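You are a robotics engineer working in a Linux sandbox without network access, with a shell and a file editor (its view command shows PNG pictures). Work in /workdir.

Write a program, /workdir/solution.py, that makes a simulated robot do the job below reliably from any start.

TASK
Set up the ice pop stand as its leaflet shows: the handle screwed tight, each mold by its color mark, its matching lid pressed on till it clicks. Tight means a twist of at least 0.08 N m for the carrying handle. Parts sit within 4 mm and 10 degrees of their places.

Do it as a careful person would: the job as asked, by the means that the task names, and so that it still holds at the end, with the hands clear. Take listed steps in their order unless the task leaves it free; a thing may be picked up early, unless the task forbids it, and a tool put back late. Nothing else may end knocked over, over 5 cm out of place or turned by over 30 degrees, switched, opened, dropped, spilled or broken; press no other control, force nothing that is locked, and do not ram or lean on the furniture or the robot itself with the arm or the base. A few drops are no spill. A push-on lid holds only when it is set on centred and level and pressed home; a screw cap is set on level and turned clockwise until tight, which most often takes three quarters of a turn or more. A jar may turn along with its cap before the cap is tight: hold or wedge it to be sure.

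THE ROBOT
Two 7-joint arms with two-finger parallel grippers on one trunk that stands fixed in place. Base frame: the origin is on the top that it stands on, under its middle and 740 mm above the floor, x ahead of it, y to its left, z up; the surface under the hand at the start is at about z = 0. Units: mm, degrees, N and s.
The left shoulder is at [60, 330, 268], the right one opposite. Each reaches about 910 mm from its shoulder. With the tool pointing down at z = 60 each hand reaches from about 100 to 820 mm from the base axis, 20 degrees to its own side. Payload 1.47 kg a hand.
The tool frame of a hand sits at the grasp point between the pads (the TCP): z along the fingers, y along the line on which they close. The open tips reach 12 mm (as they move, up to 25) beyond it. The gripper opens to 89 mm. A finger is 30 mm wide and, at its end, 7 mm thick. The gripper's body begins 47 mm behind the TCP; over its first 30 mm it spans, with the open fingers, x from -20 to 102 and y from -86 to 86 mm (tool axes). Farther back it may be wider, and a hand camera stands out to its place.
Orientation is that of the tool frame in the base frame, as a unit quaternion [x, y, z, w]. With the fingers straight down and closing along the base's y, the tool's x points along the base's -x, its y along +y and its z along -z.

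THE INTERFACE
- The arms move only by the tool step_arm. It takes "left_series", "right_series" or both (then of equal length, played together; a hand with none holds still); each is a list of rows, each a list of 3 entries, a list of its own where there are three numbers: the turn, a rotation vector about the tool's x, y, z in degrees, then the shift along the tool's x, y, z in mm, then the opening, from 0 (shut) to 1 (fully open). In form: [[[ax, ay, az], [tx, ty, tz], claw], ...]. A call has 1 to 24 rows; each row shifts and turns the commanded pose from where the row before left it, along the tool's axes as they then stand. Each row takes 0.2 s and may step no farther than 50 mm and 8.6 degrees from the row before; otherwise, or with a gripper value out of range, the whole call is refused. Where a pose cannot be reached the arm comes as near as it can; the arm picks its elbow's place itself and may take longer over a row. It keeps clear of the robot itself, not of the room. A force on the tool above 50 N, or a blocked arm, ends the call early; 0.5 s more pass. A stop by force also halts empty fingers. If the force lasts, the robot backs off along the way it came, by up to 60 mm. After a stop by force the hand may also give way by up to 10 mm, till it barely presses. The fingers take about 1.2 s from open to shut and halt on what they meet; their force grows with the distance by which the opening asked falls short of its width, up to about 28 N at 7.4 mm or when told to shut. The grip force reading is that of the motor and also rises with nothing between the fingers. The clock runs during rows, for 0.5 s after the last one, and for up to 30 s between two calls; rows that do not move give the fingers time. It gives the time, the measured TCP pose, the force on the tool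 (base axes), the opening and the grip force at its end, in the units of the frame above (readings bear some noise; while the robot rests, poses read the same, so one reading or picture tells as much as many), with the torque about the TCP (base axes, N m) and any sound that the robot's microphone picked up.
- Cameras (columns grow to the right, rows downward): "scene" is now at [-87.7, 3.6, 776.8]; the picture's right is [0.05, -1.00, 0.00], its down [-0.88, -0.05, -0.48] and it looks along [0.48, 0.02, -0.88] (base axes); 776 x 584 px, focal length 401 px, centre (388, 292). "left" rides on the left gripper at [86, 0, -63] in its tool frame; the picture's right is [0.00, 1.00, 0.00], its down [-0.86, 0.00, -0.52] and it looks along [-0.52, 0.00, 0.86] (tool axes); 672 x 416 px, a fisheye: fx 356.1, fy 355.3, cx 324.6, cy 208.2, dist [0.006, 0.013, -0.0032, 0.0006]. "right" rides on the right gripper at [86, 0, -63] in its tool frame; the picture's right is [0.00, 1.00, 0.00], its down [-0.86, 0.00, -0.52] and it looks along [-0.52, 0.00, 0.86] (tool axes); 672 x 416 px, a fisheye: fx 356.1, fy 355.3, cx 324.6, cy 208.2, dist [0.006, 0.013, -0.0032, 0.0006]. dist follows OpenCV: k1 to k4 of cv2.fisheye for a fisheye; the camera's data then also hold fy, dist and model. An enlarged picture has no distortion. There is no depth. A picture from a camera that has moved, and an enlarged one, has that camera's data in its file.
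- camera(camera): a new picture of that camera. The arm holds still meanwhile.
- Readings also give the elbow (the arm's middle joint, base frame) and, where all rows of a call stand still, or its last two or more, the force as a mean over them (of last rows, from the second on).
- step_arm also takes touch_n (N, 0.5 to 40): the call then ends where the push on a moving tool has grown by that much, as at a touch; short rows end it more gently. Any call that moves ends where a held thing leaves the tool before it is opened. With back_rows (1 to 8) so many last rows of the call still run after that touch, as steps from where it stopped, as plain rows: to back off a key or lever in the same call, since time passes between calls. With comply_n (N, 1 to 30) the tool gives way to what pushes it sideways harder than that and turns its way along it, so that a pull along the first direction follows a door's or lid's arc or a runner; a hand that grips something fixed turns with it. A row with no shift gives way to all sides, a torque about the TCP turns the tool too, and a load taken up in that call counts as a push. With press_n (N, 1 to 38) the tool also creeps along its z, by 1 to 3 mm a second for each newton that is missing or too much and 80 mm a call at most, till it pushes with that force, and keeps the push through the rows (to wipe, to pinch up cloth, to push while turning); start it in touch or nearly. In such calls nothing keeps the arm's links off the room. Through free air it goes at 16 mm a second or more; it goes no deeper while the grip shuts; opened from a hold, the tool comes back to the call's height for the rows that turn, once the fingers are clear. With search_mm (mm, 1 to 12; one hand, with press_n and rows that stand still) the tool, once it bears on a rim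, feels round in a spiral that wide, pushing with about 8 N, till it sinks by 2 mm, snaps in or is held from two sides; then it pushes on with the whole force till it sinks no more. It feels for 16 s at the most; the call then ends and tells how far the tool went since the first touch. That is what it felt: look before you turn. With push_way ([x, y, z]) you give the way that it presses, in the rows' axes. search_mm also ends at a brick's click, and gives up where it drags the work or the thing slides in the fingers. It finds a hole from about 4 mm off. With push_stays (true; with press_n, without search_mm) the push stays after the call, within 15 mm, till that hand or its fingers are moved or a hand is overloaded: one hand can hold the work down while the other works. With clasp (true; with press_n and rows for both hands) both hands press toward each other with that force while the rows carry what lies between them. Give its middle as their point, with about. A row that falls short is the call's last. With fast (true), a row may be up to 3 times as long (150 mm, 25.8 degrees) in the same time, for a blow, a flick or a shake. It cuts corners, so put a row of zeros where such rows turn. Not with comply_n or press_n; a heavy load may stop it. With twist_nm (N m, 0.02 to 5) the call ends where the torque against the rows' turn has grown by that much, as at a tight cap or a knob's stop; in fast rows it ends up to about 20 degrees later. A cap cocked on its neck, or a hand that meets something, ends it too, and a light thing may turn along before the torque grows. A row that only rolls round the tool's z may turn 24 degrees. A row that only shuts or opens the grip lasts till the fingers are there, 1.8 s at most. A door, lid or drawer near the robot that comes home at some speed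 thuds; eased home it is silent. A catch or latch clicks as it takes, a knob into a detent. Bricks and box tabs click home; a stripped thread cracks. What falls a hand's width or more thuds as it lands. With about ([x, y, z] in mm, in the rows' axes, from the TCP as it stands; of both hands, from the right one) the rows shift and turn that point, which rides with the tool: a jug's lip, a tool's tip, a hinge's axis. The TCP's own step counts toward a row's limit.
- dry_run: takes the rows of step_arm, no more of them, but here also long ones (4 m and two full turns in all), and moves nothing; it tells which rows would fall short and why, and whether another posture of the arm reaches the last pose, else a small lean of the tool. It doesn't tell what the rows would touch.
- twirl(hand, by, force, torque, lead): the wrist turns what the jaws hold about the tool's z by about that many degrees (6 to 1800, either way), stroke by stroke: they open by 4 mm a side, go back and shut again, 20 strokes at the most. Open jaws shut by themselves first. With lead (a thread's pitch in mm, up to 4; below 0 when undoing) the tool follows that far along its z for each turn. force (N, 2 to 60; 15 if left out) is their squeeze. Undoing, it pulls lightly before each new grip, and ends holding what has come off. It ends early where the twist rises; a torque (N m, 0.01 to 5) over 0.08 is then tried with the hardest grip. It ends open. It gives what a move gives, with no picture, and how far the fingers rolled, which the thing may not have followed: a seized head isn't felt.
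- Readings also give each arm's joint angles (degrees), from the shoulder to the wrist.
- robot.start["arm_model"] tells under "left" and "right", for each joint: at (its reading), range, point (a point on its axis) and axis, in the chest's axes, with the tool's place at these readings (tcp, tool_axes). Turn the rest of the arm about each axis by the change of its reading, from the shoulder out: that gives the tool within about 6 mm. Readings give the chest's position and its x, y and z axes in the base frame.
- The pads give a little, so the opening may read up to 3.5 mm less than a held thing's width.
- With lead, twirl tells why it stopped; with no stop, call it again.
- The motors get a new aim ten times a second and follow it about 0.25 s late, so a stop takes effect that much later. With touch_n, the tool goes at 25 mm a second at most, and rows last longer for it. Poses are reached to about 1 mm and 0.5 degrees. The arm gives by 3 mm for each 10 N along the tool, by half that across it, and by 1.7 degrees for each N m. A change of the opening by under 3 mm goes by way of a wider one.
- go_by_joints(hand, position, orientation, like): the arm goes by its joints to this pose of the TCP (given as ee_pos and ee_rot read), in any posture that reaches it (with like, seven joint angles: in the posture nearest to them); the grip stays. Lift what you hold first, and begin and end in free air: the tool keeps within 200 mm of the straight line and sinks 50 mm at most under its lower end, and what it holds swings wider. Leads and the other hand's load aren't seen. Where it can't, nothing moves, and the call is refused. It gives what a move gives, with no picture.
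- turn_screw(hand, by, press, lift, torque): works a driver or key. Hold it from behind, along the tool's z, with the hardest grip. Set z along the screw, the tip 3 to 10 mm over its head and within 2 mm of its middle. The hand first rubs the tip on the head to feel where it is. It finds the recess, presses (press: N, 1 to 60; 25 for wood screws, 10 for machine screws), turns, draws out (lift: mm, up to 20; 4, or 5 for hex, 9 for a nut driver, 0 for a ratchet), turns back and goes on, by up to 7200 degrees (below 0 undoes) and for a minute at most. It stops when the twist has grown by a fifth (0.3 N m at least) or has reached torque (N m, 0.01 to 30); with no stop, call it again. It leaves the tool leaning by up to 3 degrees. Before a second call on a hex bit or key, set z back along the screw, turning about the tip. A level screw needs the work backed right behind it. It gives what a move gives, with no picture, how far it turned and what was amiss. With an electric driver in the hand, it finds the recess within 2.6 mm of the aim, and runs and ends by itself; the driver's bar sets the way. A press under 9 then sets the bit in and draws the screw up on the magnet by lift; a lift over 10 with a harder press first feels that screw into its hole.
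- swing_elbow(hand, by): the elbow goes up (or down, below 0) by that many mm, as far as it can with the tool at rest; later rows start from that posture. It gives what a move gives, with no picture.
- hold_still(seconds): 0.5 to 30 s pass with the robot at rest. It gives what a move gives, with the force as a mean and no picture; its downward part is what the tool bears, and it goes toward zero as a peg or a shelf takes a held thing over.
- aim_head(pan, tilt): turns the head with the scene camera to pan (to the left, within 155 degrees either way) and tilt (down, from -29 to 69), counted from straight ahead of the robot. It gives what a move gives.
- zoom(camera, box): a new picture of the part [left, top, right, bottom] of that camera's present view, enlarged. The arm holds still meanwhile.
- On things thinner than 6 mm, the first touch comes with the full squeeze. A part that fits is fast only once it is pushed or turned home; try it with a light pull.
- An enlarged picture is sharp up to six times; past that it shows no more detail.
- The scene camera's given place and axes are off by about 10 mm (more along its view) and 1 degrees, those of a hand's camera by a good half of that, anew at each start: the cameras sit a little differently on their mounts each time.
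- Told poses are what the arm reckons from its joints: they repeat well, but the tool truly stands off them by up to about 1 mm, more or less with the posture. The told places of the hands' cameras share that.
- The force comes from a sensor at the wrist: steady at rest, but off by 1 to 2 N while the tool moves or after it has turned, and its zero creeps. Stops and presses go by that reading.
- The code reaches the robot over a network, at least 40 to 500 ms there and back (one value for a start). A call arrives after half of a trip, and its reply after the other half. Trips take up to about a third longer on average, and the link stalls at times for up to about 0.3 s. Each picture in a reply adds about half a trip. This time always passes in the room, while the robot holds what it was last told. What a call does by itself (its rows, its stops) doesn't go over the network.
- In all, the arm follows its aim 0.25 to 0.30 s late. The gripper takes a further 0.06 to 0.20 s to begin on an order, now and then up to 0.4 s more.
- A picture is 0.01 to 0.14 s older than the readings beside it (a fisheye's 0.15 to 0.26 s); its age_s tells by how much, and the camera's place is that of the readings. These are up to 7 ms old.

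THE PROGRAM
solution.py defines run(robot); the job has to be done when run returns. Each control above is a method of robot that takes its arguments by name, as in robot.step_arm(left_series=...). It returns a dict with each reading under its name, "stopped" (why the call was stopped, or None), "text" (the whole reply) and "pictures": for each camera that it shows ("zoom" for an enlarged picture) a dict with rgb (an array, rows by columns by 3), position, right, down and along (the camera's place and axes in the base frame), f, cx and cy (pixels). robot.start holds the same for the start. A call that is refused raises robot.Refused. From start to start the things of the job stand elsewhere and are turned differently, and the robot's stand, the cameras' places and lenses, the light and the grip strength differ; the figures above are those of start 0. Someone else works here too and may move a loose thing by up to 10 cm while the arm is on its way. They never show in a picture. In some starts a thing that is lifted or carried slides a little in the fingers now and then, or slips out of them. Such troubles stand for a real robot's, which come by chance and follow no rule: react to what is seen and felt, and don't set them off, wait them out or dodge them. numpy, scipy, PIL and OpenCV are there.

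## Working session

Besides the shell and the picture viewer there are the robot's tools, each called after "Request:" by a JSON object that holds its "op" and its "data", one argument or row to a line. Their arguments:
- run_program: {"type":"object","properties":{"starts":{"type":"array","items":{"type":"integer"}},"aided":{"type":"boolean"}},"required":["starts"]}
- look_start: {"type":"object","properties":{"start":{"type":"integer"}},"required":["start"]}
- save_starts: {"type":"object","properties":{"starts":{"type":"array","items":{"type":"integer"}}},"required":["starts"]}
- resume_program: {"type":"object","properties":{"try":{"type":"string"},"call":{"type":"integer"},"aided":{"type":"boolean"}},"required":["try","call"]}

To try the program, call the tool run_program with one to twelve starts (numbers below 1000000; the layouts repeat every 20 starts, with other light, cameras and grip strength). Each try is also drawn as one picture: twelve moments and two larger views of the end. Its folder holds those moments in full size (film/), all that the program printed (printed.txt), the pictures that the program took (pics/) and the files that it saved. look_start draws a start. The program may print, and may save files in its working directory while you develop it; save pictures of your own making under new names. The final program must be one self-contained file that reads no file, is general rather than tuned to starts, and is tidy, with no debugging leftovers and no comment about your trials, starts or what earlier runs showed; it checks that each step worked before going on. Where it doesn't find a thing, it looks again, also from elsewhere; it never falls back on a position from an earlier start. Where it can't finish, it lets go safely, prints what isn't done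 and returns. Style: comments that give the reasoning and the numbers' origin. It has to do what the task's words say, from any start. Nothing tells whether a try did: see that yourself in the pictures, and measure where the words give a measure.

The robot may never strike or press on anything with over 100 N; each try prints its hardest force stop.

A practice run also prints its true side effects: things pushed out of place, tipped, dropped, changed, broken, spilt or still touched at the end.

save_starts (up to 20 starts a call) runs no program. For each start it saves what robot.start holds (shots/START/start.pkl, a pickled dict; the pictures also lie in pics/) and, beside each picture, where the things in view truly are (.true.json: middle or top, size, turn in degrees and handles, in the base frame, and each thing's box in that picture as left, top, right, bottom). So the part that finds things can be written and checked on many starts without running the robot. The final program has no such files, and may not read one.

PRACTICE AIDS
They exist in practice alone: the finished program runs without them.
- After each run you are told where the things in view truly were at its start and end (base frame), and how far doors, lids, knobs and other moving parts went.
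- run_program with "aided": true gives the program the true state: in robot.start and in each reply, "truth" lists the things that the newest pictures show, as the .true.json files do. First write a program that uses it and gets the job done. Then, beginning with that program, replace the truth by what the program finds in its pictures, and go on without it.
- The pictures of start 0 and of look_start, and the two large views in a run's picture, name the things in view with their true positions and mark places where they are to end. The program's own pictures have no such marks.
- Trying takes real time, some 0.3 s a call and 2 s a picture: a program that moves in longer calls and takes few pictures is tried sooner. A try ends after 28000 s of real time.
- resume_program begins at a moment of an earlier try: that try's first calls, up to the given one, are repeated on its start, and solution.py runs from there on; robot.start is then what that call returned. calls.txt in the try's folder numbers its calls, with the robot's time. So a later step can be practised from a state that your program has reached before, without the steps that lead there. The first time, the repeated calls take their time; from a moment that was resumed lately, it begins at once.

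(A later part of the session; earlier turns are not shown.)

```bash
cd /workdir; cat > dump.py <<'E'
import json,pickle,numpy as np,cv2
for s in range(20):
    d=pickle.load(open(f'shots/{s}/start.pkl','rb'))
    T=json.load(open(f'shots/{s}/pics/000_scene.true.json'))['things']
    print('==',s,d['left_ee_pos'],d['right_ee_pos'],d['head pan, tilt'],d['pictures']['scene']['position'],d['pictures']['scene']['f'],d['chest position'], d['arm_model']['left']['point'][0])
    for t in T:
        if t['name']=='stick lid': continue
        print('  ',t['name'],t['centre'],t['size'],t['yaw'],t['tilt'],t['foot_top_z'])
    print('   lids',[(t['centre'],t['yaw']) for t in T if t['name']=='stick lid'],[t['size'] for t in T if t['name']=='stick lid'][:1])
ims=[]
for s in range(20):
    d=pickle.load(open(f'shots/{s}/start.pkl','rb'))
    ims.append(d['pictures']['scene']['rgb'][:,:,::-1])
for k in range(0,20,4):
    cv2.imwrite(f'pics/m{k}.png',np.vstack([np.hstack(ims[k:k+2]),np.hstack(ims[k+2:k+4])]))
E
python3 dump.py
```

```text
== 0 [429.2, 173.0, 271.2] [359.5, -155.4, 344.1] [2.9, 61.3] [-87.7   3.6 776.8] 401.3 [-0.1, -0.2, 268.0] [60.0, 330.0, 0.0]
   pop stand [240.0, -3.0, 25.0] [210.0, 120.0, 49.0] -94.0 0 [0.0, 49.0]
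   pop mold [218.0, 197.0, 21.0] [46.0, 24.0, 85.0] -86.0 89 [8.0, 34.0]
   pop mold [342.0, 206.0, 21.0] [46.0, 24.0, 85.0] -86.0 89 [8.0, 34.0]
   pop mold [271.0, 287.0, 21.0] [46.0, 24.0, 85.0] -86.0 89 [8.0, 34.0]
   pop mold [385.0, 296.0, 21.0] [46.0, 24.0, 85.0] -86.0 89 [8.0, 34.0]
   pop mold [236.0, -170.0, 21.0] [46.0, 24.0, 85.0] -90.0 89 [8.0, 34.0]
   pop mold [321.0, -256.0, 21.0] [46.0, 24.0, 85.0] -90.0 89 [8.0, 34.0]
   carrying handle [399.0, -214.0, 82.0] [32.0, 32.0, 143.0] 177.0 0 [10.0, 153.0]
   lid rack [399.0, 7.0, 40.0] [230.0, 140.0, 80.0] -90.0 0 [0.0, 80.0]
   ice pop leaflet [579.0, -4.0, 133.0] [420.0, 193.0, 265.0] -91.0 0 [0.0, 265.0]
   lids [([360.0, 83.0, 71.0], -90.0), ([360.0, 7.0, 71.0], -90.0), ([360.0, -69.0, 71.0], -90.0), ([428.0, 83.0, 71.0], -90.0), ([428.0, 7.0, 71.0], -90.0), ([428.0, -69.0, 71.0], -90.0)] [[52.0, 30.0, 106.0]]
== 1 [367.3, 136.1, 335.9] [428.4, -175.2, 285.3] [4.3, 62.4] [-89.4   5.3 775.4] 374.1 [0.1, 0.2, 268.2] [60.0, 330.0, 0.0]
   pop stand [200.0, 13.0, 25.0] [210.0, 120.0, 49.0] 87.0 0 [0.0, 49.0]
   pop mold [223.0, 192.0, 21.0] [46.0, 24.0, 85.0] -91.0 89 [8.0, 34.0]
   pop mold [348.0, 189.0, 21.0] [46.0, 24.0, 85.0] -91.0 89 [8.0, 34.0]
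   pop mold [285.0, 277.0, 21.0] [46.0, 24.0, 85.0] -91.0 89 [8.0, 34.0]
   pop mold [400.0, 274.0, 21.0] [46.0, 24.0, 85.0] -91.0 89 [8.0, 34.0]
   pop mold [236.0, -170.0, 21.0] [46.0, 24.0, 85.0] -90.0 89 [8.0, 34.0]
   pop mold [321.0, -256.0, 21.0] [46.0, 24.0, 85.0] -90.0 89 [8.0, 34.0]
   carrying handle [393.0, -188.0, 82.0] [32.0, 32.0, 143.0] -26.0 0 [10.0, 153.0]
   ice pop leaflet [570.0, -7.0, 133.0] [420.0, 193.0, 265.0] -90.0 0 [0.0, 265.0]
   handle board [324.0, -213.0, 16.0] [180.0, 290.0, 32.0] -90.0 0 [0.0, 32.0]
   lids [([360.0, 83.0, 71.0], -90.0), ([360.0, 7.0, 71.0], -90.0), ([360.0, -69.0, 71.0], -90.0), ([428.0, 83.0, 71.0], -90.0), ([428.0, 7.0, 71.0], -90.0), ([428.0, -69.0, 71.0], -90.0)] [[52.0, 30.0, 106.0]]
== 2 [339.7, 194.4, 353.3] [373.5, -118.8, 304.5] [5.8, 58.3] [-83.9   7.7 780.6] 316.7 [-0.0, 0.1, 267.9] [60.0, 330.0, 0.0]
   pop stand [303.0, 43.0, 25.0] [210.0, 120.0, 49.0] -90.0 0 [0.0, 49.0]
   pop mold [286.0, 234.0, 21.0] [46.0, 24.0, 85.0] -90.0 89 [8.0, 34.0]
   pop mold [411.0, 234.0, 21.0] [46.0, 24.0, 85.0] -90.0 89 [8.0, 34.0]
   pop mold [346.0, 320.0, 21.0] [46.0, 24.0, 85.0] -90.0 89 [8.0, 34.0]
   pop mold [461.0, 320.0, 21.0] [46.0, 24.0, 85.0] -90.0 89 [8.0, 34.0]
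   pop mold [286.0, -120.0, 21.0] [46.0, 24.0, 85.0] -90.0 89 [8.0, 34.0]
   pop mold [371.0, -206.0, 21.0] [46.0, 24.0, 85.0] -90.0 89 [8.0, 34.0]
   carrying handle [474.0, -166.0, 82.0] [32.0, 32.0, 143.0] 36.0 0 [10.0, 153.0]
   handle board [374.0, -163.0, 16.0] [180.0, 290.0, 32.0] -90.0 0 [0.0, 32.0]
   lid rack [449.0, 57.0, 40.0] [230.0, 140.0, 80.0] -90.0 0 [0.0, 80.0]
   lids [([410.0, 133.0, 71.0], -90.0), ([410.0, 57.0, 71.0], -90.0), ([410.0, -19.0, 71.0], -90.0), ([478.0, 133.0, 71.0], -90.0), ([478.0, 57.0, 71.0], -90.0), ([478.0, -19.0, 71.0], -90.0)] [[52.0, 30.0, 106.0]]
== 3 [344.1, 187.7, 337.7] [432.8, -162.8, 273.8] [4.9, 61.3] [-87.8   6.1 776.8] 374.6 [0.0, -0.0, 268.0] [60.0, 330.0, 0.0]
   pop stand [253.0, 43.0, 25.0] [210.0, 120.0, 49.0] -90.0 0 [0.0, 49.0]
   pop mold [232.0, 250.0, 21.0] [46.0, 24.0, 85.0] -92.0 89 [8.0, 34.0]
   pop mold [357.0, 246.0, 21.0] [46.0, 24.0, 85.0] -92.0 89 [8.0, 34.0]
   pop mold [294.0, 334.0, 21.0] [46.0, 24.0, 85.0] -92.0 89 [8.0, 34.0]
   pop mold [409.0, 331.0, 21.0] [46.0, 24.0, 85.0] -92.0 89 [8.0, 34.0]
   pop mold [225.0, -127.0, 21.0] [46.0, 24.0, 85.0] -92.0 89 [8.0, 34.0]
   pop mold [307.0, -215.0, 21.0] [46.0, 24.0, 85.0] -92.0 89 [8.0, 34.0]
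   carrying handle [397.0, -130.0, 82.0] [32.0, 32.0, 143.0] -92.0 0 [10.0, 153.0]
   handle board [311.0, -172.0, 16.0] [180.0, 290.0, 32.0] -92.0 0 [0.0, 32.0]
   ice pop leaflet [579.0, 49.0, 133.0] [420.0, 193.0, 265.0] -92.0 0 [0.0, 265.0]
   lids [([360.0, 133.0, 71.0], -90.0), ([360.0, 57.0, 71.0], -90.0), ([360.0, -19.0, 71.0], -90.0), ([428.0, 133.0, 71.0], -90.0), ([428.0, 57.0, 71.0], -90.0), ([428.0, -19.0, 71.0], -90.0)] [[52.0, 30.0, 106.0]]
== 4 [370.9, 126.2, 306.5] [363.0, -147.0, 348.3] [-1.7, 58.1] [-83.3  -2.4 780.9] 339.6 [0.1, 0.0, 268.0] [60.0, 330.0, 0.0]
   pop stand [294.0, 1.0, 25.0] [210.0, 120.0, 49.0] 92.0 0 [0.0, 49.0]
   pop mold [286.0, 184.0, 21.0] [46.0, 24.0, 85.0] -90.0 89 [8.0, 34.0]
   pop mold [411.0, 184.0, 21.0] [46.0, 24.0, 85.0] -90.0 89 [8.0, 34.0]
   pop mold [346.0, 270.0, 21.0] [46.0, 24.0, 85.0] -90.0 89 [8.0, 34.0]
   pop mold [461.0, 270.0, 21.0] [46.0, 24.0, 85.0] -90.0 89 [8.0, 34.0]
   pop mold [271.0, -191.0, 21.0] [46.0, 24.0, 85.0] -87.0 89 [8.0, 34.0]
   pop mold [361.0, -272.0, 21.0] [46.0, 24.0, 85.0] -87.0 89 [8.0, 34.0]
   carrying handle [444.0, -217.0, 82.0] [32.0, 32.0, 143.0] 72.0 0 [10.0, 153.0]
   lid rack [449.0, 7.0, 40.0] [230.0, 140.0, 80.0] -90.0 0 [0.0, 80.0]
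   mold board [374.0, 227.0, 16.0] [180.0, 290.0, 32.0] -90.0 0 [0.0, 32.0]
   lids [([410.0, 83.0, 71.0], -90.0), ([410.0, 7.0, 71.0], -90.0), ([410.0, -69.0, 71.0], -90.0), ([478.0, 83.0, 71.0], -90.0), ([478.0, 7.0, 71.0], -90.0), ([478.0, -69.0, 71.0], -90.0)] [[52.0, 30.0, 106.0]]
== 5 [369.5, 127.8, 350.7] [430.9, -254.4, 250.0] [-6.2, 63.1] [-90.5  -7.6 774.6] 342.2 [-0.0, 0.1, 268.1] [60.0, 330.0, 0.0]
   pop stand [203.0, -7.0, 25.0] [210.0, 120.0, 49.0] -90.0 0 [0.0, 49.0]
   pop mold [186.0, 184.0, 21.0] [46.0, 24.0, 85.0] -90.0 89 [8.0, 34.0]
   pop mold [311.0, 184.0, 21.0] [46.0, 24.0, 85.0] -90.0 89 [8.0, 34.0]
   pop mold [246.0, 270.0, 21.0] [46.0, 24.0, 85.0] -90.0 89 [8.0, 34.0]
   pop mold [361.0, 270.0, 21.0] [46.0, 24.0, 85.0] -90.0 89 [8.0, 34.0]
   pop mold [181.0, -177.0, 21.0] [46.0, 24.0, 85.0] -89.0 89 [8.0, 34.0]
   pop mold [267.0, -262.0, 21.0] [46.0, 24.0, 85.0] -89.0 89 [8.0, 34.0]
   carrying handle [373.0, -150.0, 82.0] [32.0, 32.0, 143.0] -87.0 0 [10.0, 153.0]
   handle board [269.0, -219.0, 16.0] [180.0, 290.0, 32.0] -89.0 0 [0.0, 32.0]
   ice pop leaflet [520.0, -7.0, 133.0] [420.0, 193.0, 265.0] -90.0 0 [0.0, 265.0]
   lids [([310.0, 83.0, 71.0], -90.0), ([310.0, 7.0, 71.0], -90.0), ([310.0, -69.0, 71.0], -90.0), ([378.0, 83.0, 71.0], -90.0), ([378.0, 7.0, 71.0], -90.0), ([378.0, -69.0, 71.0], -90.0)] [[52.0, 30.0, 106.0]]
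== 6 [445.9, 124.1, 262.0] [344.4, -186.0, 353.7] [3.1, 57.7] [-82.9   4.2 781.5] 309.2 [0.1, 0.2, 267.8] [60.0, 330.0, 0.0]
   pop stand [303.0, -7.0, 25.0] [210.0, 120.0, 49.0] -90.0 0 [0.0, 49.0]
   pop mold [267.0, 203.0, 21.0] [46.0, 24.0, 85.0] -93.0 89 [8.0, 34.0]
   pop mold [391.0, 195.0, 21.0] [46.0, 24.0, 85.0] -93.0 89 [8.0, 34.0]
   pop mold [332.0, 285.0, 21.0] [46.0, 24.0, 85.0] -93.0 89 [8.0, 34.0]
   pop mold [446.0, 278.0, 21.0] [46.0, 24.0, 85.0] -93.0 89 [8.0, 34.0]
   pop mold [286.0, -170.0, 21.0] [46.0, 24.0, 85.0] -90.0 89 [8.0, 34.0]
   pop mold [371.0, -256.0, 21.0] [46.0, 24.0, 85.0] -90.0 89 [8.0, 34.0]
   carrying handle [466.0, -192.0, 82.0] [32.0, 32.0, 143.0] 16.0 0 [10.0, 153.0]
   lid rack [449.0, 7.0, 40.0] [230.0, 140.0, 80.0] -90.0 0 [0.0, 80.0]
   ice pop leaflet [620.0, -7.0, 133.0] [420.0, 193.0, 265.0] -90.0 0 [0.0, 265.0]
   lids [([410.0, 83.0, 71.0], -90.0), ([410.0, 7.0, 71.0], -90.0), ([410.0, -69.0, 71.0], -90.0), ([478.0, 83.0, 71.0], -90.0), ([478.0, 7.0, 71.0], -90.0), ([478.0, -69.0, 71.0], -90.0)] [[52.0, 30.0, 106.0]]
== 7 [326.9, 216.3, 360.3] [388.4, -50.9, 282.7] [9.1, 62.4] [-90.1  11.1 775.4] 353.8 [-0.0, 0.1, 268.0] [60.0, 330.0, 0.0]
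   pop stand [200.0, 103.0, 25.0] [210.0, 120.0, 49.0] -98.0 0 [0.0, 49.0]
   pop mold [218.0, 302.0, 21.0] [46.0, 24.0, 85.0] -89.0 89 [8.0, 34.0]
   pop mold [343.0, 305.0, 21.0] [46.0, 24.0, 85.0] -89.0 89 [8.0, 34.0]
   pop mold [276.0, 389.0, 21.0] [46.0, 24.0, 85.0] -89.0 89 [8.0, 34.0]
   pop mold [391.0, 392.0, 21.0] [46.0, 24.0, 85.0] -89.0 89 [8.0, 34.0]
   pop mold [236.0, -70.0, 21.0] [46.0, 24.0, 85.0] -90.0 89 [8.0, 34.0]
   pop mold [321.0, -156.0, 21.0] [46.0, 24.0, 85.0] -90.0 89 [8.0, 34.0]
   carrying handle [380.0, -125.0, 82.0] [32.0, 32.0, 143.0] -93.0 0 [10.0, 153.0]
   handle board [324.0, -113.0, 16.0] [180.0, 290.0, 32.0] -90.0 0 [0.0, 32.0]
   lid rack [399.0, 107.0, 40.0] [230.0, 140.0, 80.0] -90.0 0 [0.0, 80.0]
   lids [([360.0, 183.0, 71.0], -90.0), ([360.0, 107.0, 71.0], -90.0), ([360.0, 31.0, 71.0], -90.0), ([428.0, 183.0, 71.0], -90.0), ([428.0, 107.0, 71.0], -90.0), ([428.0, 31.0, 71.0], -90.0)] [[52.0, 30.0, 106.0]]
== 8 [362.1, 148.9, 334.8] [359.3, -156.0, 336.3] [5.0, 58.8] [-84.5   6.6 780. ] 361.2 [-0.0, 0.2, 267.9] [60.0, 330.0, 0.0]
   pop stand [293.0, 6.0, 25.0] [210.0, 120.0, 49.0] -89.0 0 [0.0, 49.0]
   pop mold [272.0, 187.0, 21.0] [46.0, 24.0, 85.0] -88.0 89 [8.0, 34.0]
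   pop mold [397.0, 192.0, 21.0] [46.0, 24.0, 85.0] -88.0 89 [8.0, 34.0]
   pop mold [329.0, 276.0, 21.0] [46.0, 24.0, 85.0] -88.0 89 [8.0, 34.0]
   pop mold [444.0, 280.0, 21.0] [46.0, 24.0, 85.0] -88.0 89 [8.0, 34.0]
   pop mold [286.0, -170.0, 21.0] [46.0, 24.0, 85.0] -90.0 89 [8.0, 34.0]
   pop mold [371.0, -256.0, 21.0] [46.0, 24.0, 85.0] -90.0 89 [8.0, 34.0]
   carrying handle [459.0, -168.0, 82.0] [32.0, 32.0, 143.0] -90.0 0 [10.0, 153.0]
   handle board [374.0, -213.0, 16.0] [180.0, 290.0, 32.0] -90.0 0 [0.0, 32.0]
   mold board [358.0, 234.0, 16.0] [180.0, 290.0, 32.0] -88.0 0 [0.0, 32.0]
   lids [([410.0, 83.0, 71.0], -90.0), ([410.0, 7.0, 71.0], -90.0), ([410.0, -69.0, 71.0], -90.0), ([478.0, 83.0, 71.0], -90.0), ([478.0, 7.0, 71.0], -90.0), ([478.0, -69.0, 71.0], -90.0)] [[52.0, 30.0, 106.0]]
== 9 [475.9, 122.5, 259.9] [428.4, -260.4, 261.3] [12.7, 68.8] [-100.2   13.4  768.1] 383.2 [-0.1, 0.0, 268.1] [60.0, 330.0, 0.0]
   pop stand [203.0, -7.0, 25.0] [210.0, 120.0, 49.0] -90.0 0 [0.0, 49.0]
   pop mold [182.0, 203.0, 21.0] [46.0, 24.0, 85.0] -90.0 89 [8.0, 34.0]
   pop mold [307.0, 204.0, 21.0] [46.0, 24.0, 85.0] -90.0 89 [8.0, 34.0]
   pop mold [241.0, 289.0, 21.0] [46.0, 24.0, 85.0] -90.0 89 [8.0, 34.0]
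   pop mold [356.0, 290.0, 21.0] [46.0, 24.0, 85.0] -90.0 89 [8.0, 34.0]
   pop mold [180.0, -182.0, 21.0] [46.0, 24.0, 85.0] -87.0 89 [8.0, 34.0]
   pop mold [269.0, -264.0, 21.0] [46.0, 24.0, 85.0] -87.0 89 [8.0, 34.0]
   carrying handle [342.0, -213.0, 82.0] [32.0, 32.0, 143.0] -140.0 0 [10.0, 153.0]
   ice pop leaflet [536.0, -11.0, 133.0] [420.0, 193.0, 265.0] -90.0 0 [0.0, 265.0]
   lid rack [349.0, 7.0, 40.0] [230.0, 140.0, 80.0] -90.0 0 [0.0, 80.0]
   lids [([310.0, 83.0, 71.0], -90.0), ([310.0, 7.0, 71.0], -90.0), ([310.0, -69.0, 71.0], -90.0), ([378.0, 83.0, 71.0], -90.0), ([378.0, 7.0, 71.0], -90.0), ([378.0, -69.0, 71.0], -90.0)] [[52.0, 30.0, 106.0]]
== 10 [438.0, 147.0, 269.0] [366.0, -138.6, 352.4] [0.0, 58.8] [-84.2   0.  780. ] 289.9 [0.2, -0.1, 268.0] [60.0, 330.0, 0.0]
   pop stand [303.0, -7.0, 25.0] [210.0, 120.0, 49.0] -90.0 0 [0.0, 49.0]
   pop mold [249.0, 191.0, 21.0] [46.0, 24.0, 85.0] -85.0 89 [8.0, 34.0]
   pop mold [374.0, 201.0, 21.0] [46.0, 24.0, 85.0] -85.0 89 [8.0, 34.0]
   pop mold [302.0, 281.0, 21.0] [46.0, 24.0, 85.0] -85.0 89 [8.0, 34.0]
   pop mold [417.0, 291.0, 21.0] [46.0, 24.0, 85.0] -85.0 89 [8.0, 34.0]
   pop mold [286.0, -170.0, 21.0] [46.0, 24.0, 85.0] -90.0 89 [8.0, 34.0]
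   pop mold [371.0, -256.0, 21.0] [46.0, 24.0, 85.0] -90.0 89 [8.0, 34.0]
   carrying handle [445.0, -224.0, 82.0] [32.0, 32.0, 143.0] -74.0 0 [10.0, 153.0]
   lid rack [449.0, 7.0, 40.0] [230.0, 140.0, 80.0] -90.0 0 [0.0, 80.0]
   ice pop leaflet [627.0, 10.0, 133.0] [420.0, 193.0, 265.0] -90.0 0 [0.0, 265.0]
   lids [([410.0, 83.0, 71.0], -90.0), ([410.0, 7.0, 71.0], -90.0), ([410.0, -69.0, 71.0], -90.0), ([478.0, 83.0, 71.0], -90.0), ([478.0, 7.0, 71.0], -90.0), ([478.0, -69.0, 71.0], -90.0)] [[52.0, 30.0, 106.0]]
== 11 [376.3, 108.5, 337.5] [397.8, -236.1, 338.6] [6.3, 58.5] [-84.3   8.4 780.4] 316.6 [0.1, -0.0, 268.0] [60.0, 330.0, 0.0]
   pop stand [303.0, -7.0, 25.0] [210.0, 120.0, 49.0] -90.0 0 [0.0, 49.0]
   pop mold [263.0, 207.0, 21.0] [46.0, 24.0, 85.0] -88.0 89 [8.0, 34.0]
   pop mold [388.0, 211.0, 21.0] [46.0, 24.0, 85.0] -88.0 89 [8.0, 34.0]
   pop mold [320.0, 295.0, 21.0] [46.0, 24.0, 85.0] -88.0 89 [8.0, 34.0]
   pop mold [435.0, 298.0, 21.0] [46.0, 24.0, 85.0] -88.0 89 [8.0, 34.0]
   pop mold [286.0, -170.0, 21.0] [46.0, 24.0, 85.0] -90.0 89 [8.0, 34.0]
   pop mold [371.0, -256.0, 21.0] [46.0, 24.0, 85.0] -90.0 89 [8.0, 34.0]
   carrying handle [461.0, -133.0, 82.0] [32.0, 32.0, 143.0] -139.0 0 [10.0, 153.0]
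   lid rack [449.0, 7.0, 40.0] [230.0, 140.0, 80.0] -90.0 0 [0.0, 80.0]
   handle board [374.0, -213.0, 16.0] [180.0, 290.0, 32.0] -90.0 0 [0.0, 32.0]
   lids [([410.0, 83.0, 71.0], -90.0), ([410.0, 7.0, 71.0], -90.0), ([410.0, -69.0, 71.0], -90.0), ([478.0, 83.0, 71.0], -90.0), ([478.0, 7.0, 71.0], -90.0), ([478.0, -69.0, 71.0], -90.0)] [[52.0, 30.0, 106.0]]
== 12 [376.5, 108.2, 348.4] [424.3, -185.8, 312.6] [1.1, 62.6] [-89.5   1.3 775.2] 380.9 [-0.2, 0.2, 267.8] [60.0, 330.0, 0.0]
   pop stand [203.0, -7.0, 25.0] [210.0, 120.0, 49.0] -90.0 0 [0.0, 49.0]
   pop mold [186.0, 184.0, 21.0] [46.0, 24.0, 85.0] -90.0 89 [8.0, 34.0]
   pop mold [311.0, 184.0, 21.0] [46.0, 24.0, 85.0] -90.0 89 [8.0, 34.0]
   pop mold [246.0, 270.0, 21.0] [46.0, 24.0, 85.0] -90.0 89 [8.0, 34.0]
   pop mold [361.0, 270.0, 21.0] [46.0, 24.0, 85.0] -90.0 89 [8.0, 34.0]
   pop mold [186.0, -170.0, 21.0] [46.0, 24.0, 85.0] -90.0 89 [8.0, 34.0]
   pop mold [271.0, -256.0, 21.0] [46.0, 24.0, 85.0] -90.0 89 [8.0, 34.0]
   carrying handle [365.0, -135.0, 82.0] [32.0, 32.0, 143.0] -40.0 0 [10.0, 153.0]
   ice pop leaflet [531.0, -19.0, 133.0] [420.0, 193.0, 265.0] -90.0 0 [0.0, 265.0]
   lid rack [349.0, 7.0, 40.0] [230.0, 140.0, 80.0] -90.0 0 [0.0, 80.0]
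   lids [([310.0, 83.0, 71.0], -90.0), ([310.0, 7.0, 71.0], -90.0), ([310.0, -69.0, 71.0], -90.0), ([378.0, 83.0, 71.0], -90.0), ([378.0, 7.0, 71.0], -90.0), ([378.0, -69.0, 71.0], -90.0)] [[52.0, 30.0, 106.0]]
== 13 [379.5, 97.6, 327.7] [420.3, -193.2, 271.1] [7.4, 59.7] [-86.    9.6 778.8] 305.8 [0.1, 0.0, 268.0] [60.0, 330.0, 0.0]
   pop stand [303.0, -7.0, 25.0] [210.0, 120.0, 49.0] -90.0 0 [0.0, 49.0]
   pop mold [263.0, 193.0, 21.0] [46.0, 24.0, 85.0] -91.0 89 [8.0, 34.0]
   pop mold [388.0, 191.0, 21.0] [46.0, 24.0, 85.0] -91.0 89 [8.0, 34.0]
   pop mold [324.0, 278.0, 21.0] [46.0, 24.0, 85.0] -91.0 89 [8.0, 34.0]
   pop mold [439.0, 277.0, 21.0] [46.0, 24.0, 85.0] -91.0 89 [8.0, 34.0]
   pop mold [261.0, -189.0, 21.0] [46.0, 24.0, 85.0] -88.0 89 [8.0, 34.0]
   pop mold [349.0, -272.0, 21.0] [46.0, 24.0, 85.0] -88.0 89 [8.0, 34.0]
   carrying handle [456.0, -236.0, 82.0] [32.0, 32.0, 143.0] 178.0 0 [10.0, 153.0]
   handle board [350.0, -229.0, 16.0] [180.0, 290.0, 32.0] -88.0 0 [0.0, 32.0]
   lid rack [449.0, 7.0, 40.0] [230.0, 140.0, 80.0] -90.0 0 [0.0, 80.0]
   lids [([410.0, 83.0, 71.0], -90.0), ([410.0, 7.0, 71.0], -90.0), ([410.0, -69.0, 71.0], -90.0), ([478.0, 83.0, 71.0], -90.0), ([478.0, 7.0, 71.0], -90.0), ([478.0, -69.0, 71.0], -90.0)] [[52.0, 30.0, 106.0]]
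== 14 [438.6, 147.7, 281.5] [406.4, -221.1, 303.0] [8.5, 62.6] [-90.3  10.3 775.1] 331.8 [-0.1, 0.0, 268.1] [60.0, 330.0, 0.0]
   pop stand [234.0, 4.0, 25.0] [210.0, 120.0, 49.0] -146.0 0 [0.0, 49.0]
   pop mold [280.0, 190.0, 21.0] [46.0, 24.0, 85.0] -89.0 89 [8.0, 34.0]
   pop mold [405.0, 192.0, 21.0] [46.0, 24.0, 85.0] -89.0 89 [8.0, 34.0]
   pop mold [338.0, 277.0, 21.0] [46.0, 24.0, 85.0] -89.0 89 [8.0, 34.0]
   pop mold [453.0, 279.0, 21.0] [46.0, 24.0, 85.0] -89.0 89 [8.0, 34.0]
   pop mold [286.0, -170.0, 21.0] [46.0, 24.0, 85.0] -90.0 89 [8.0, 34.0]
   pop mold [371.0, -256.0, 21.0] [46.0, 24.0, 85.0] -90.0 89 [8.0, 34.0]
   carrying handle [437.0, -206.0, 82.0] [32.0, 32.0, 143.0] -52.0 0 [10.0, 153.0]
   lid rack [449.0, 7.0, 40.0] [230.0, 140.0, 80.0] -90.0 0 [0.0, 80.0]
   mold board [366.0, 234.0, 16.0] [180.0, 290.0, 32.0] -89.0 0 [0.0, 32.0]
   lids [([410.0, 83.0, 71.0], -90.0), ([410.0, 7.0, 71.0], -90.0), ([410.0, -69.0, 71.0], -90.0), ([478.0, 83.0, 71.0], -90.0), ([478.0, 7.0, 71.0], -90.0), ([478.0, -69.0, 71.0], -90.0)] [[52.0, 30.0, 106.0]]
== 15 [498.5, 58.3, 344.2] [406.9, -319.1, 331.5] [4.1, 63.8] [-91.3   4.9 773.8] 345.5 [0.1, -0.0, 268.1] [60.0, 330.0, 0.0]
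   pop stand [203.0, -57.0, 25.0] [210.0, 120.0, 49.0] -90.0 0 [0.0, 49.0]
   pop mold [164.0, 151.0, 21.0] [46.0, 24.0, 85.0] -89.0 89 [8.0, 34.0]
   pop mold [289.0, 152.0, 21.0] [46.0, 24.0, 85.0] -89.0 89 [8.0, 34.0]
   pop mold [222.0, 238.0, 21.0] [46.0, 24.0, 85.0] -89.0 89 [8.0, 34.0]
   pop mold [337.0, 239.0, 21.0] [46.0, 24.0, 85.0] -89.0 89 [8.0, 34.0]
   pop mold [186.0, -220.0, 21.0] [46.0, 24.0, 85.0] -90.0 89 [8.0, 34.0]
   pop mold [271.0, -306.0, 21.0] [46.0, 24.0, 85.0] -90.0 89 [8.0, 34.0]
   carrying handle [319.0, -227.0, 82.0] [32.0, 32.0, 143.0] 58.0 0 [10.0, 153.0]
   ice pop leaflet [520.0, -57.0, 133.0] [420.0, 193.0, 265.0] -90.0 0 [0.0, 265.0]
   handle board [274.0, -263.0, 16.0] [180.0, 290.0, 32.0] -90.0 0 [0.0, 32.0]
   lids [([310.0, 33.0, 71.0], -90.0), ([310.0, -43.0, 71.0], -90.0), ([310.0, -119.0, 71.0], -90.0), ([378.0, 33.0, 71.0], -90.0), ([378.0, -43.0, 71.0], -90.0), ([378.0, -119.0, 71.0], -90.0)] [[52.0, 30.0, 106.0]]
== 16 [422.0, 190.7, 309.5] [418.2, -197.4, 255.0] [10.5, 59.3] [-86.1  13.7 779.5] 299.6 [-0.1, -0.0, 268.1] [60.0, 330.0, 0.0]
   pop stand [298.0, 14.0, 25.0] [210.0, 120.0, 49.0] -91.0 0 [0.0, 49.0]
   pop mold [258.0, 208.0, 21.0] [46.0, 24.0, 85.0] -88.0 89 [8.0, 34.0]
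   pop mold [383.0, 212.0, 21.0] [46.0, 24.0, 85.0] -88.0 89 [8.0, 34.0]
   pop mold [315.0, 296.0, 21.0] [46.0, 24.0, 85.0] -88.0 89 [8.0, 34.0]
   pop mold [430.0, 299.0, 21.0] [46.0, 24.0, 85.0] -88.0 89 [8.0, 34.0]
   pop mold [286.0, -170.0, 21.0] [46.0, 24.0, 85.0] -90.0 89 [8.0, 34.0]
   pop mold [371.0, -256.0, 21.0] [46.0, 24.0, 85.0] -90.0 89 [8.0, 34.0]
   carrying handle [444.0, -223.0, 82.0] [32.0, 32.0, 143.0] -91.0 0 [10.0, 153.0]
   handle board [374.0, -213.0, 16.0] [180.0, 290.0, 32.0] -90.0 0 [0.0, 32.0]
   lid rack [449.0, 7.0, 40.0] [230.0, 140.0, 80.0] -90.0 0 [0.0, 80.0]
   lids [([410.0, 83.0, 71.0], -90.0), ([410.0, 7.0, 71.0], -90.0), ([410.0, -69.0, 71.0], -90.0), ([478.0, 83.0, 71.0], -90.0), ([478.0, 7.0, 71.0], -90.0), ([478.0, -69.0, 71.0], -90.0)] [[52.0, 30.0, 106.0]]
== 17 [371.4, 125.8, 358.3] [456.9, -212.9, 258.3] [-4.1, 58.7] [-84.2  -5.5 780.2] 296.1 [-0.1, 0.0, 267.9] [60.0, 330.0, 0.0]
   pop stand [290.0, -1.0, 25.0] [210.0, 120.0, 49.0] -94.0 0 [0.0, 49.0]
   pop mold [270.0, 197.0, 21.0] [46.0, 24.0, 85.0] -80.0 89 [8.0, 34.0]
   pop mold [393.0, 218.0, 21.0] [46.0, 24.0, 85.0] -80.0 89 [8.0, 34.0]
   pop mold [314.0, 292.0, 21.0] [46.0, 24.0, 85.0] -80.0 89 [8.0, 34.0]
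   pop mold [427.0, 312.0, 21.0] [46.0, 24.0, 85.0] -80.0 89 [8.0, 34.0]
   pop mold [276.0, -175.0, 21.0] [46.0, 24.0, 85.0] -89.0 89 [8.0, 34.0]
   pop mold [362.0, -260.0, 21.0] [46.0, 24.0, 85.0] -89.0 89 [8.0, 34.0]
   carrying handle [448.0, -171.0, 82.0] [32.0, 32.0, 143.0] -89.0 0 [10.0, 153.0]
   handle board [364.0, -217.0, 16.0] [180.0, 290.0, 32.0] -89.0 0 [0.0, 32.0]
   ice pop leaflet [629.0, -28.0, 133.0] [420.0, 193.0, 265.0] -92.0 0 [0.0, 265.0]
   lids [([410.0, 83.0, 71.0], -90.0), ([410.0, 7.0, 71.0], -90.0), ([410.0, -69.0, 71.0], -90.0), ([478.0, 83.0, 71.0], -90.0), ([478.0, 7.0, 71.0], -90.0), ([478.0, -69.0, 71.0], -90.0)] [[52.0, 30.0, 106.0]]
== 18 [368.0, 135.1, 337.5] [423.7, -187.1, 308.7] [-0.1, 57.8] [-8.280e+01 -2.000e-01  7.814e+02] 334.5 [0.1, -0.1, 268.0] [60.0, 330.0, 0.0]
   pop stand [303.0, -7.0, 25.0] [210.0, 120.0, 49.0] -90.0 0 [0.0, 49.0]
   pop mold [267.0, 193.0, 21.0] [46.0, 24.0, 85.0] -89.0 89 [8.0, 34.0]
   pop mold [392.0, 195.0, 21.0] [46.0, 24.0, 85.0] -89.0 89 [8.0, 34.0]
   pop mold [325.0, 280.0, 21.0] [46.0, 24.0, 85.0] -89.0 89 [8.0, 34.0]
   pop mold [440.0, 281.0, 21.0] [46.0, 24.0, 85.0] -89.0 89 [8.0, 34.0]
   pop mold [280.0, -185.0, 21.0] [46.0, 24.0, 85.0] -88.0 89 [8.0, 34.0]
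   pop mold [368.0, -268.0, 21.0] [46.0, 24.0, 85.0] -88.0 89 [8.0, 34.0]
   carrying handle [452.0, -224.0, 82.0] [32.0, 32.0, 143.0] -113.0 0 [10.0, 153.0]
   handle board [369.0, -225.0, 16.0] [180.0, 290.0, 32.0] -88.0 0 [0.0, 32.0]
   lid rack [449.0, 7.0, 40.0] [230.0, 140.0, 80.0] -90.0 0 [0.0, 80.0]
   lids [([410.0, 83.0, 71.0], -90.0), ([410.0, 7.0, 71.0], -90.0), ([410.0, -69.0, 71.0], -90.0), ([478.0, 83.0, 71.0], -90.0), ([478.0, 7.0, 71.0], -90.0), ([478.0, -69.0, 71.0], -90.0)] [[52.0, 30.0, 106.0]]
== 19 [369.0, 130.6, 349.9] [434.2, -159.8, 254.0] [8.0, 58.7] [-84.7  10.6 780.2] 329.6 [-0.1, -0.0, 268.0] [60.0, 330.0, 0.0]
   pop stand [303.0, -7.0, 25.0] [210.0, 120.0, 49.0] -90.0 0 [0.0, 49.0]
   pop mold [261.0, 217.0, 21.0] [46.0, 24.0, 85.0] -97.0 89 [8.0, 34.0]
   pop mold [385.0, 201.0, 21.0] [46.0, 24.0, 85.0] -97.0 89 [8.0, 34.0]
   pop mold [331.0, 295.0, 21.0] [46.0, 24.0, 85.0] -97.0 89 [8.0, 34.0]
   pop mold [445.0, 280.0, 21.0] [46.0, 24.0, 85.0] -97.0 89 [8.0, 34.0]
   pop mold [286.0, -170.0, 21.0] [46.0, 24.0, 85.0] -90.0 89 [8.0, 34.0]
   pop mold [371.0, -256.0, 21.0] [46.0, 24.0, 85.0] -90.0 89 [8.0, 34.0]
   carrying handle [419.0, -149.0, 82.0] [32.0, 32.0, 143.0] 180.0 0 [10.0, 153.0]
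   handle board [374.0, -213.0, 16.0] [180.0, 290.0, 32.0] -90.0 0 [0.0, 32.0]
   lid rack [449.0, 7.0, 40.0] [230.0, 140.0, 80.0] -90.0 0 [0.0, 80.0]
   lids [([410.0, 83.0, 71.0], -90.0), ([410.0, 7.0, 71.0], -90.0), ([410.0, -69.0, 71.0], -90.0), ([478.0, 83.0, 71.0], -90.0), ([478.0, 7.0, 71.0], -90.0), ([478.0, -69.0, 71.0], -90.0)] [[52.0, 30.0, 106.0]]
```

View /workdir/pics/m0.png

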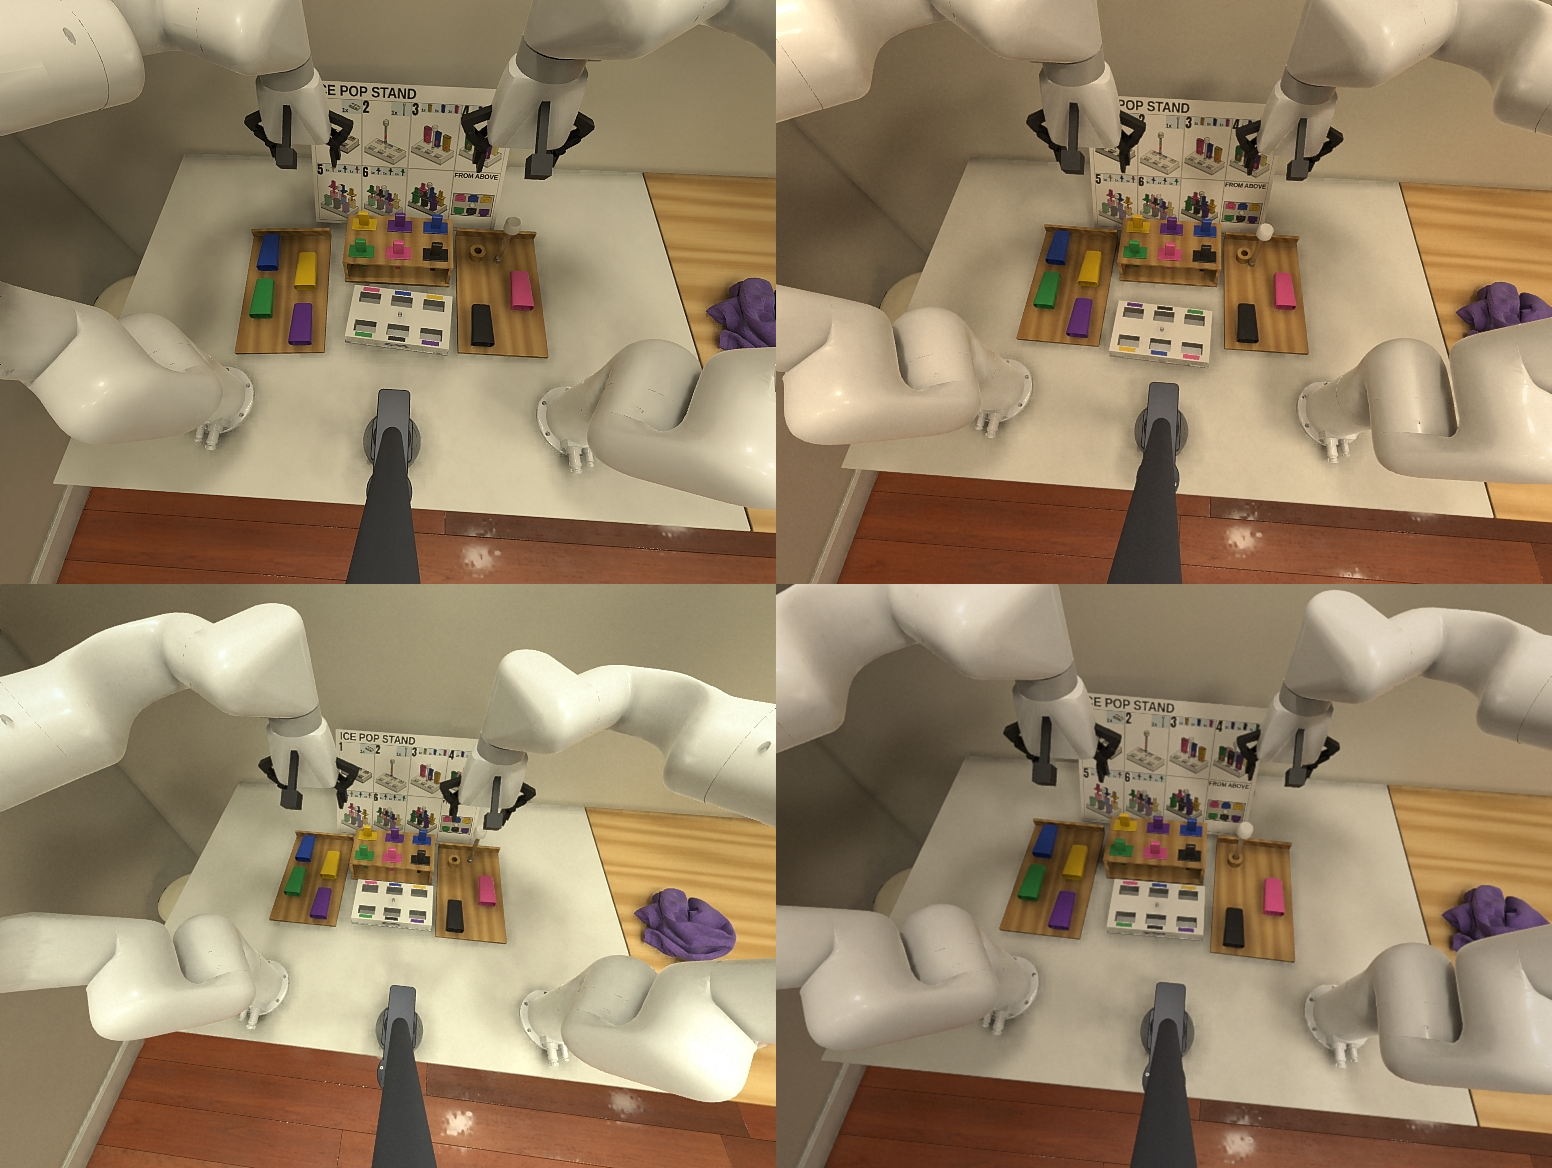

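View /workdir/pics/m12.png

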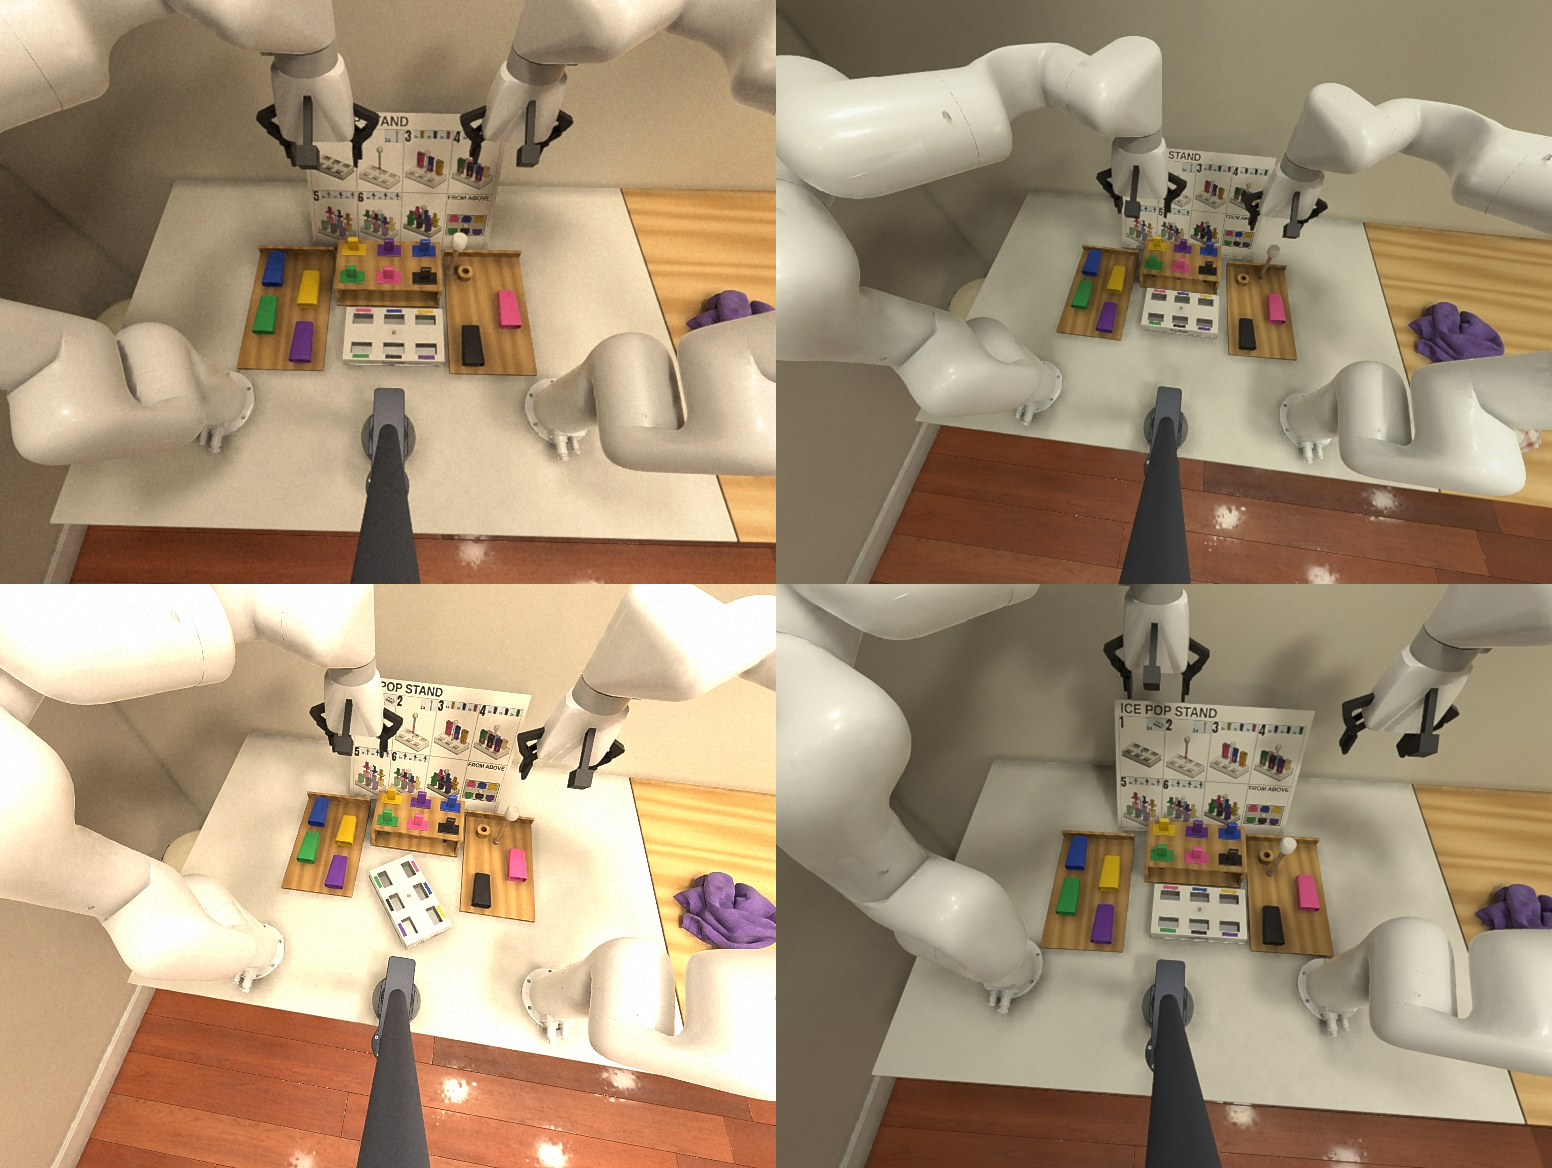

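```bash
cd /workdir; cat > solution.py <<'E'
import numpy as np, pickle
from scipy.spatial.transform import Rotation as Rot
def run(robot):
    r=robot.step_arm(left_series=[[[0,0,0],[0,40,-10],1]]*4, right_series=[[[0,0,0],[0,-40,-5],1]]*4)
    print(r['text']); print(r.keys(), r['pictures'].keys())
    print(r.get('truth'))
    r=robot.zoom(camera='scene',box=[305,75,515,232])
    print(r['text']); print({k:v for k,v in r['pictures']['zoom'].items() if k!='rgb'}, r['pictures']['zoom']['rgb'].shape)
    robot.zoom(camera='scene',box=[310,85,420,167])
    robot.zoom(camera='scene',box=[405,85,515,167])
    robot.zoom(camera='scene',box=[310,155,420,237])
    robot.zoom(camera='scene',box=[405,155,515,237])
    robot.zoom(camera='scene',box=[335,270,465,367])
    robot.zoom(camera='scene',box=[335,200,465,297])
    robot.zoom(camera='scene',box=[440,205,570,302])
    robot.zoom(camera='scene',box=[220,220,340,360])
    r=robot.camera(camera='scene'); print(r['text'])
E
```

```text
(no output)
```

Request:
{"op": "run_program", "data": {
  "starts": [0],
  "aided": true
}}

```text
start 0: the program ran to its end; ended at 3 s after 11 calls; force stops 0; side effects: none; picture: runs/002_start0/film.png
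truly, at the start (base frame, mm): pop stand middle [240.0, -3.0, 25.0], turned -94.0 degrees; pop mold middle [218.0, 197.0, 21.0], turned -86.0 degrees; pop mold middle [342.0, 206.0, 21.0], turned -86.0 degrees; pop mold middle [271.0, 287.0, 21.0], turned -86.0 degrees; pop mold middle [385.0, 296.0, 21.0], turned -86.0 degrees; pop mold middle [236.0, -170.0, 21.0], turned -90.0 degrees; pop mold middle [321.0, -256.0, 21.0], turned -90.0 degrees; stick lid middle [360.0, 83.0, 71.0], turned -90.0 degrees; stick lid middle [360.0, 7.0, 71.0], turned -90.0 degrees; stick lid middle [360.0, -69.0, 71.0], turned -90.0 degrees; stick lid middle [428.0, 83.0, 71.0], turned -90.0 degrees; stick lid middle [428.0, 7.0, 71.0], turned -90.0 degrees; stick lid middle [428.0, -69.0, 71.0], turned -90.0 degrees; carrying handle middle [399.0, -214.0, 82.0], turned 177.0 degrees; lid rack middle [399.0, 7.0, 40.0], turned -90.0 degrees; ice pop leaflet middle [579.0, -4.0, 133.0], turned -91.0 degrees
truly, at the end (base frame, mm): pop stand middle [240.0, -3.0, 25.0], turned -94.0 degrees; pop mold middle [218.0, 197.0, 21.0], turned -86.0 degrees; pop mold middle [342.0, 206.0, 21.0], turned -86.0 degrees; pop mold middle [271.0, 287.0, 21.0], turned -86.0 degrees; pop mold middle [385.0, 296.0, 21.0], turned -86.0 degrees; pop mold middle [236.0, -170.0, 21.0], turned -90.0 degrees; pop mold middle [321.0, -256.0, 21.0], turned -90.0 degrees; stick lid middle [360.0, 83.0, 71.0], turned -90.0 degrees; stick lid middle [360.0, 7.0, 71.0], turned -90.0 degrees; stick lid middle [360.0, -69.0, 71.0], turned -90.0 degrees; stick lid middle [428.0, 83.0, 71.0], turned -90.0 degrees; stick lid middle [428.0, 7.0, 71.0], turned -90.0 degrees; stick lid middle [428.0, -69.0,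 71.0], turned -90.0 degrees; carrying handle middle [399.0, -214.0, 82.0], turned 177.0 degrees; mold board middle [301.0, 246.0, 16.0], turned -86.0 degrees; handle board middle [324.0, -213.0, 16.0], turned -90.0 degrees
ys([])
[{'name': 'pop stand', 'centre': [240.0, -3.0, 25.0], 'size': [210.0, 120.0, 49.0], 'yaw': -94.0, 'tilt': 0, 'foot_top_z': [0.0, 49.0]}, {'name': 'pop mold', 'centre': [218.0, 197.0, 21.0], 'size': [46.0, 24.0, 85.0], 'yaw': -86.0, 'tilt': 89, 'foot_top_z': [8.0, 34.0]}, {'name': 'pop mold', 'centre': [342.0, 206.0, 21.0], 'size': [46.0, 24.0, 85.0], 'yaw': -86.0, 'tilt': 89, 'foot_top_z': [8.0, 34.0]}, {'name': 'pop mold', 'centre': [271.0, 287.0, 21.0], 'size': [46.0, 24.0, 85.0], 'yaw': -86.0, 'tilt': 89, 'foot_top_z': [8.0, 34.0]}, {'name': 'pop mold', 'centre': [385.0, 296.0, 21.0], 'size': [46.0, 24.0, 85.0], 'yaw': -86.0, 'tilt': 89, 'foot_top_z': [8.0, 34.0]}, {'name': 'pop mold', 'centre': [236.0, -170.0, 21.0], 'size': [46.0, 24.0, 85.0], 'yaw': -90.0, 'tilt': 89, 'foot_top_z': [8.0, 34.0]}, {'name': 'pop mold', 'centre': [321.0, -256.0, 21.0], 'size': [46.0, 24.0, 85.0], 'yaw': -90.0, 'tilt': 89, 'foot_top_z': [8.0, 34.0]}, {'name': 'stick lid', 'centre': [360.0, 83.0, 71.0], 'size': [52.0, 30.0, 106.0], 'yaw': -90.0, 'tilt': 0, 'foot_top_z': [18.0, 124.0]}, {'name': 'stick lid', 'centre': [360.0, 7.0, 71.0], 'size': [52.0, 30.0, 106.0], 'yaw': -90.0, 'tilt': 0, 'foot_top_z': [18.0, 124.0]}, {'name': 'stick lid', 'centre': [360.0, -69.0, 71.0], 'size': [52.0, 30.0, 106.0], 'yaw': -90.0, 'tilt': 0, 'foot_top_z': [18.0, 124.0]}, {'name': 'stick lid', 'centre': [428.0, 83.0, 71.0], 'size': [52.0, 30.0, 106.0], 'yaw': -90.0, 'tilt': 0, 'foot_top_z': [18.0, 124.0]}, {'name': 'stick lid', 'centre': [428.0, 7.0, 71.0], 'size': [52.0, 30.0,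 106.0], 'yaw': -90.0, 'tilt': 0, 'foot_top_z': [18.0, 124.0]}, {'name': 'stick lid', 'centre': [428.0, -69.0, 71.0], 'size': [52.0, 30.0, 106.0], 'yaw': -90.0, 'tilt': 0, 'foot_top_z': [18.0, 124.0]}, {'name': 'carrying handle', 'centre': [399.0, -214.0, 82.0], 'size': [32.0, 32.0, 143.0], 'yaw': 177.0, 'tilt': 0, 'foot_top_z': [10.0, 153.0]}, {'name': 'mold board', 'centre': [301.0, 246.0, 16.0], 'size': [180.0, 290.0, 32.0], 'yaw': -86.0, 'tilt': 0, 'foot_top_z': [0.0, 32.0]}, {'name': 'handle board', 'centre': [324.0, -213.0, 16.0], 'size': [180.0, 290.0, 32.0], 'yaw': -90.0, 'tilt': 0, 'foot_top_z': [0.0, 32.0]}]
3.70 times; it has an f, cx and cy of its own
{'position': array([-87.8,   3.7, 776.8]), 'right': array([ 0.0513, -0.9987,  0.    ]), 'down': array([-0.8761, -0.045 , -0.4799]), 'along': array([ 0.4793,  0.0246, -0.8773]), 'f': 1482.9, 'cx': 306.7, 'cy': 803.8, 'age_s': 0.047} (584, 776, 3)
taken
```

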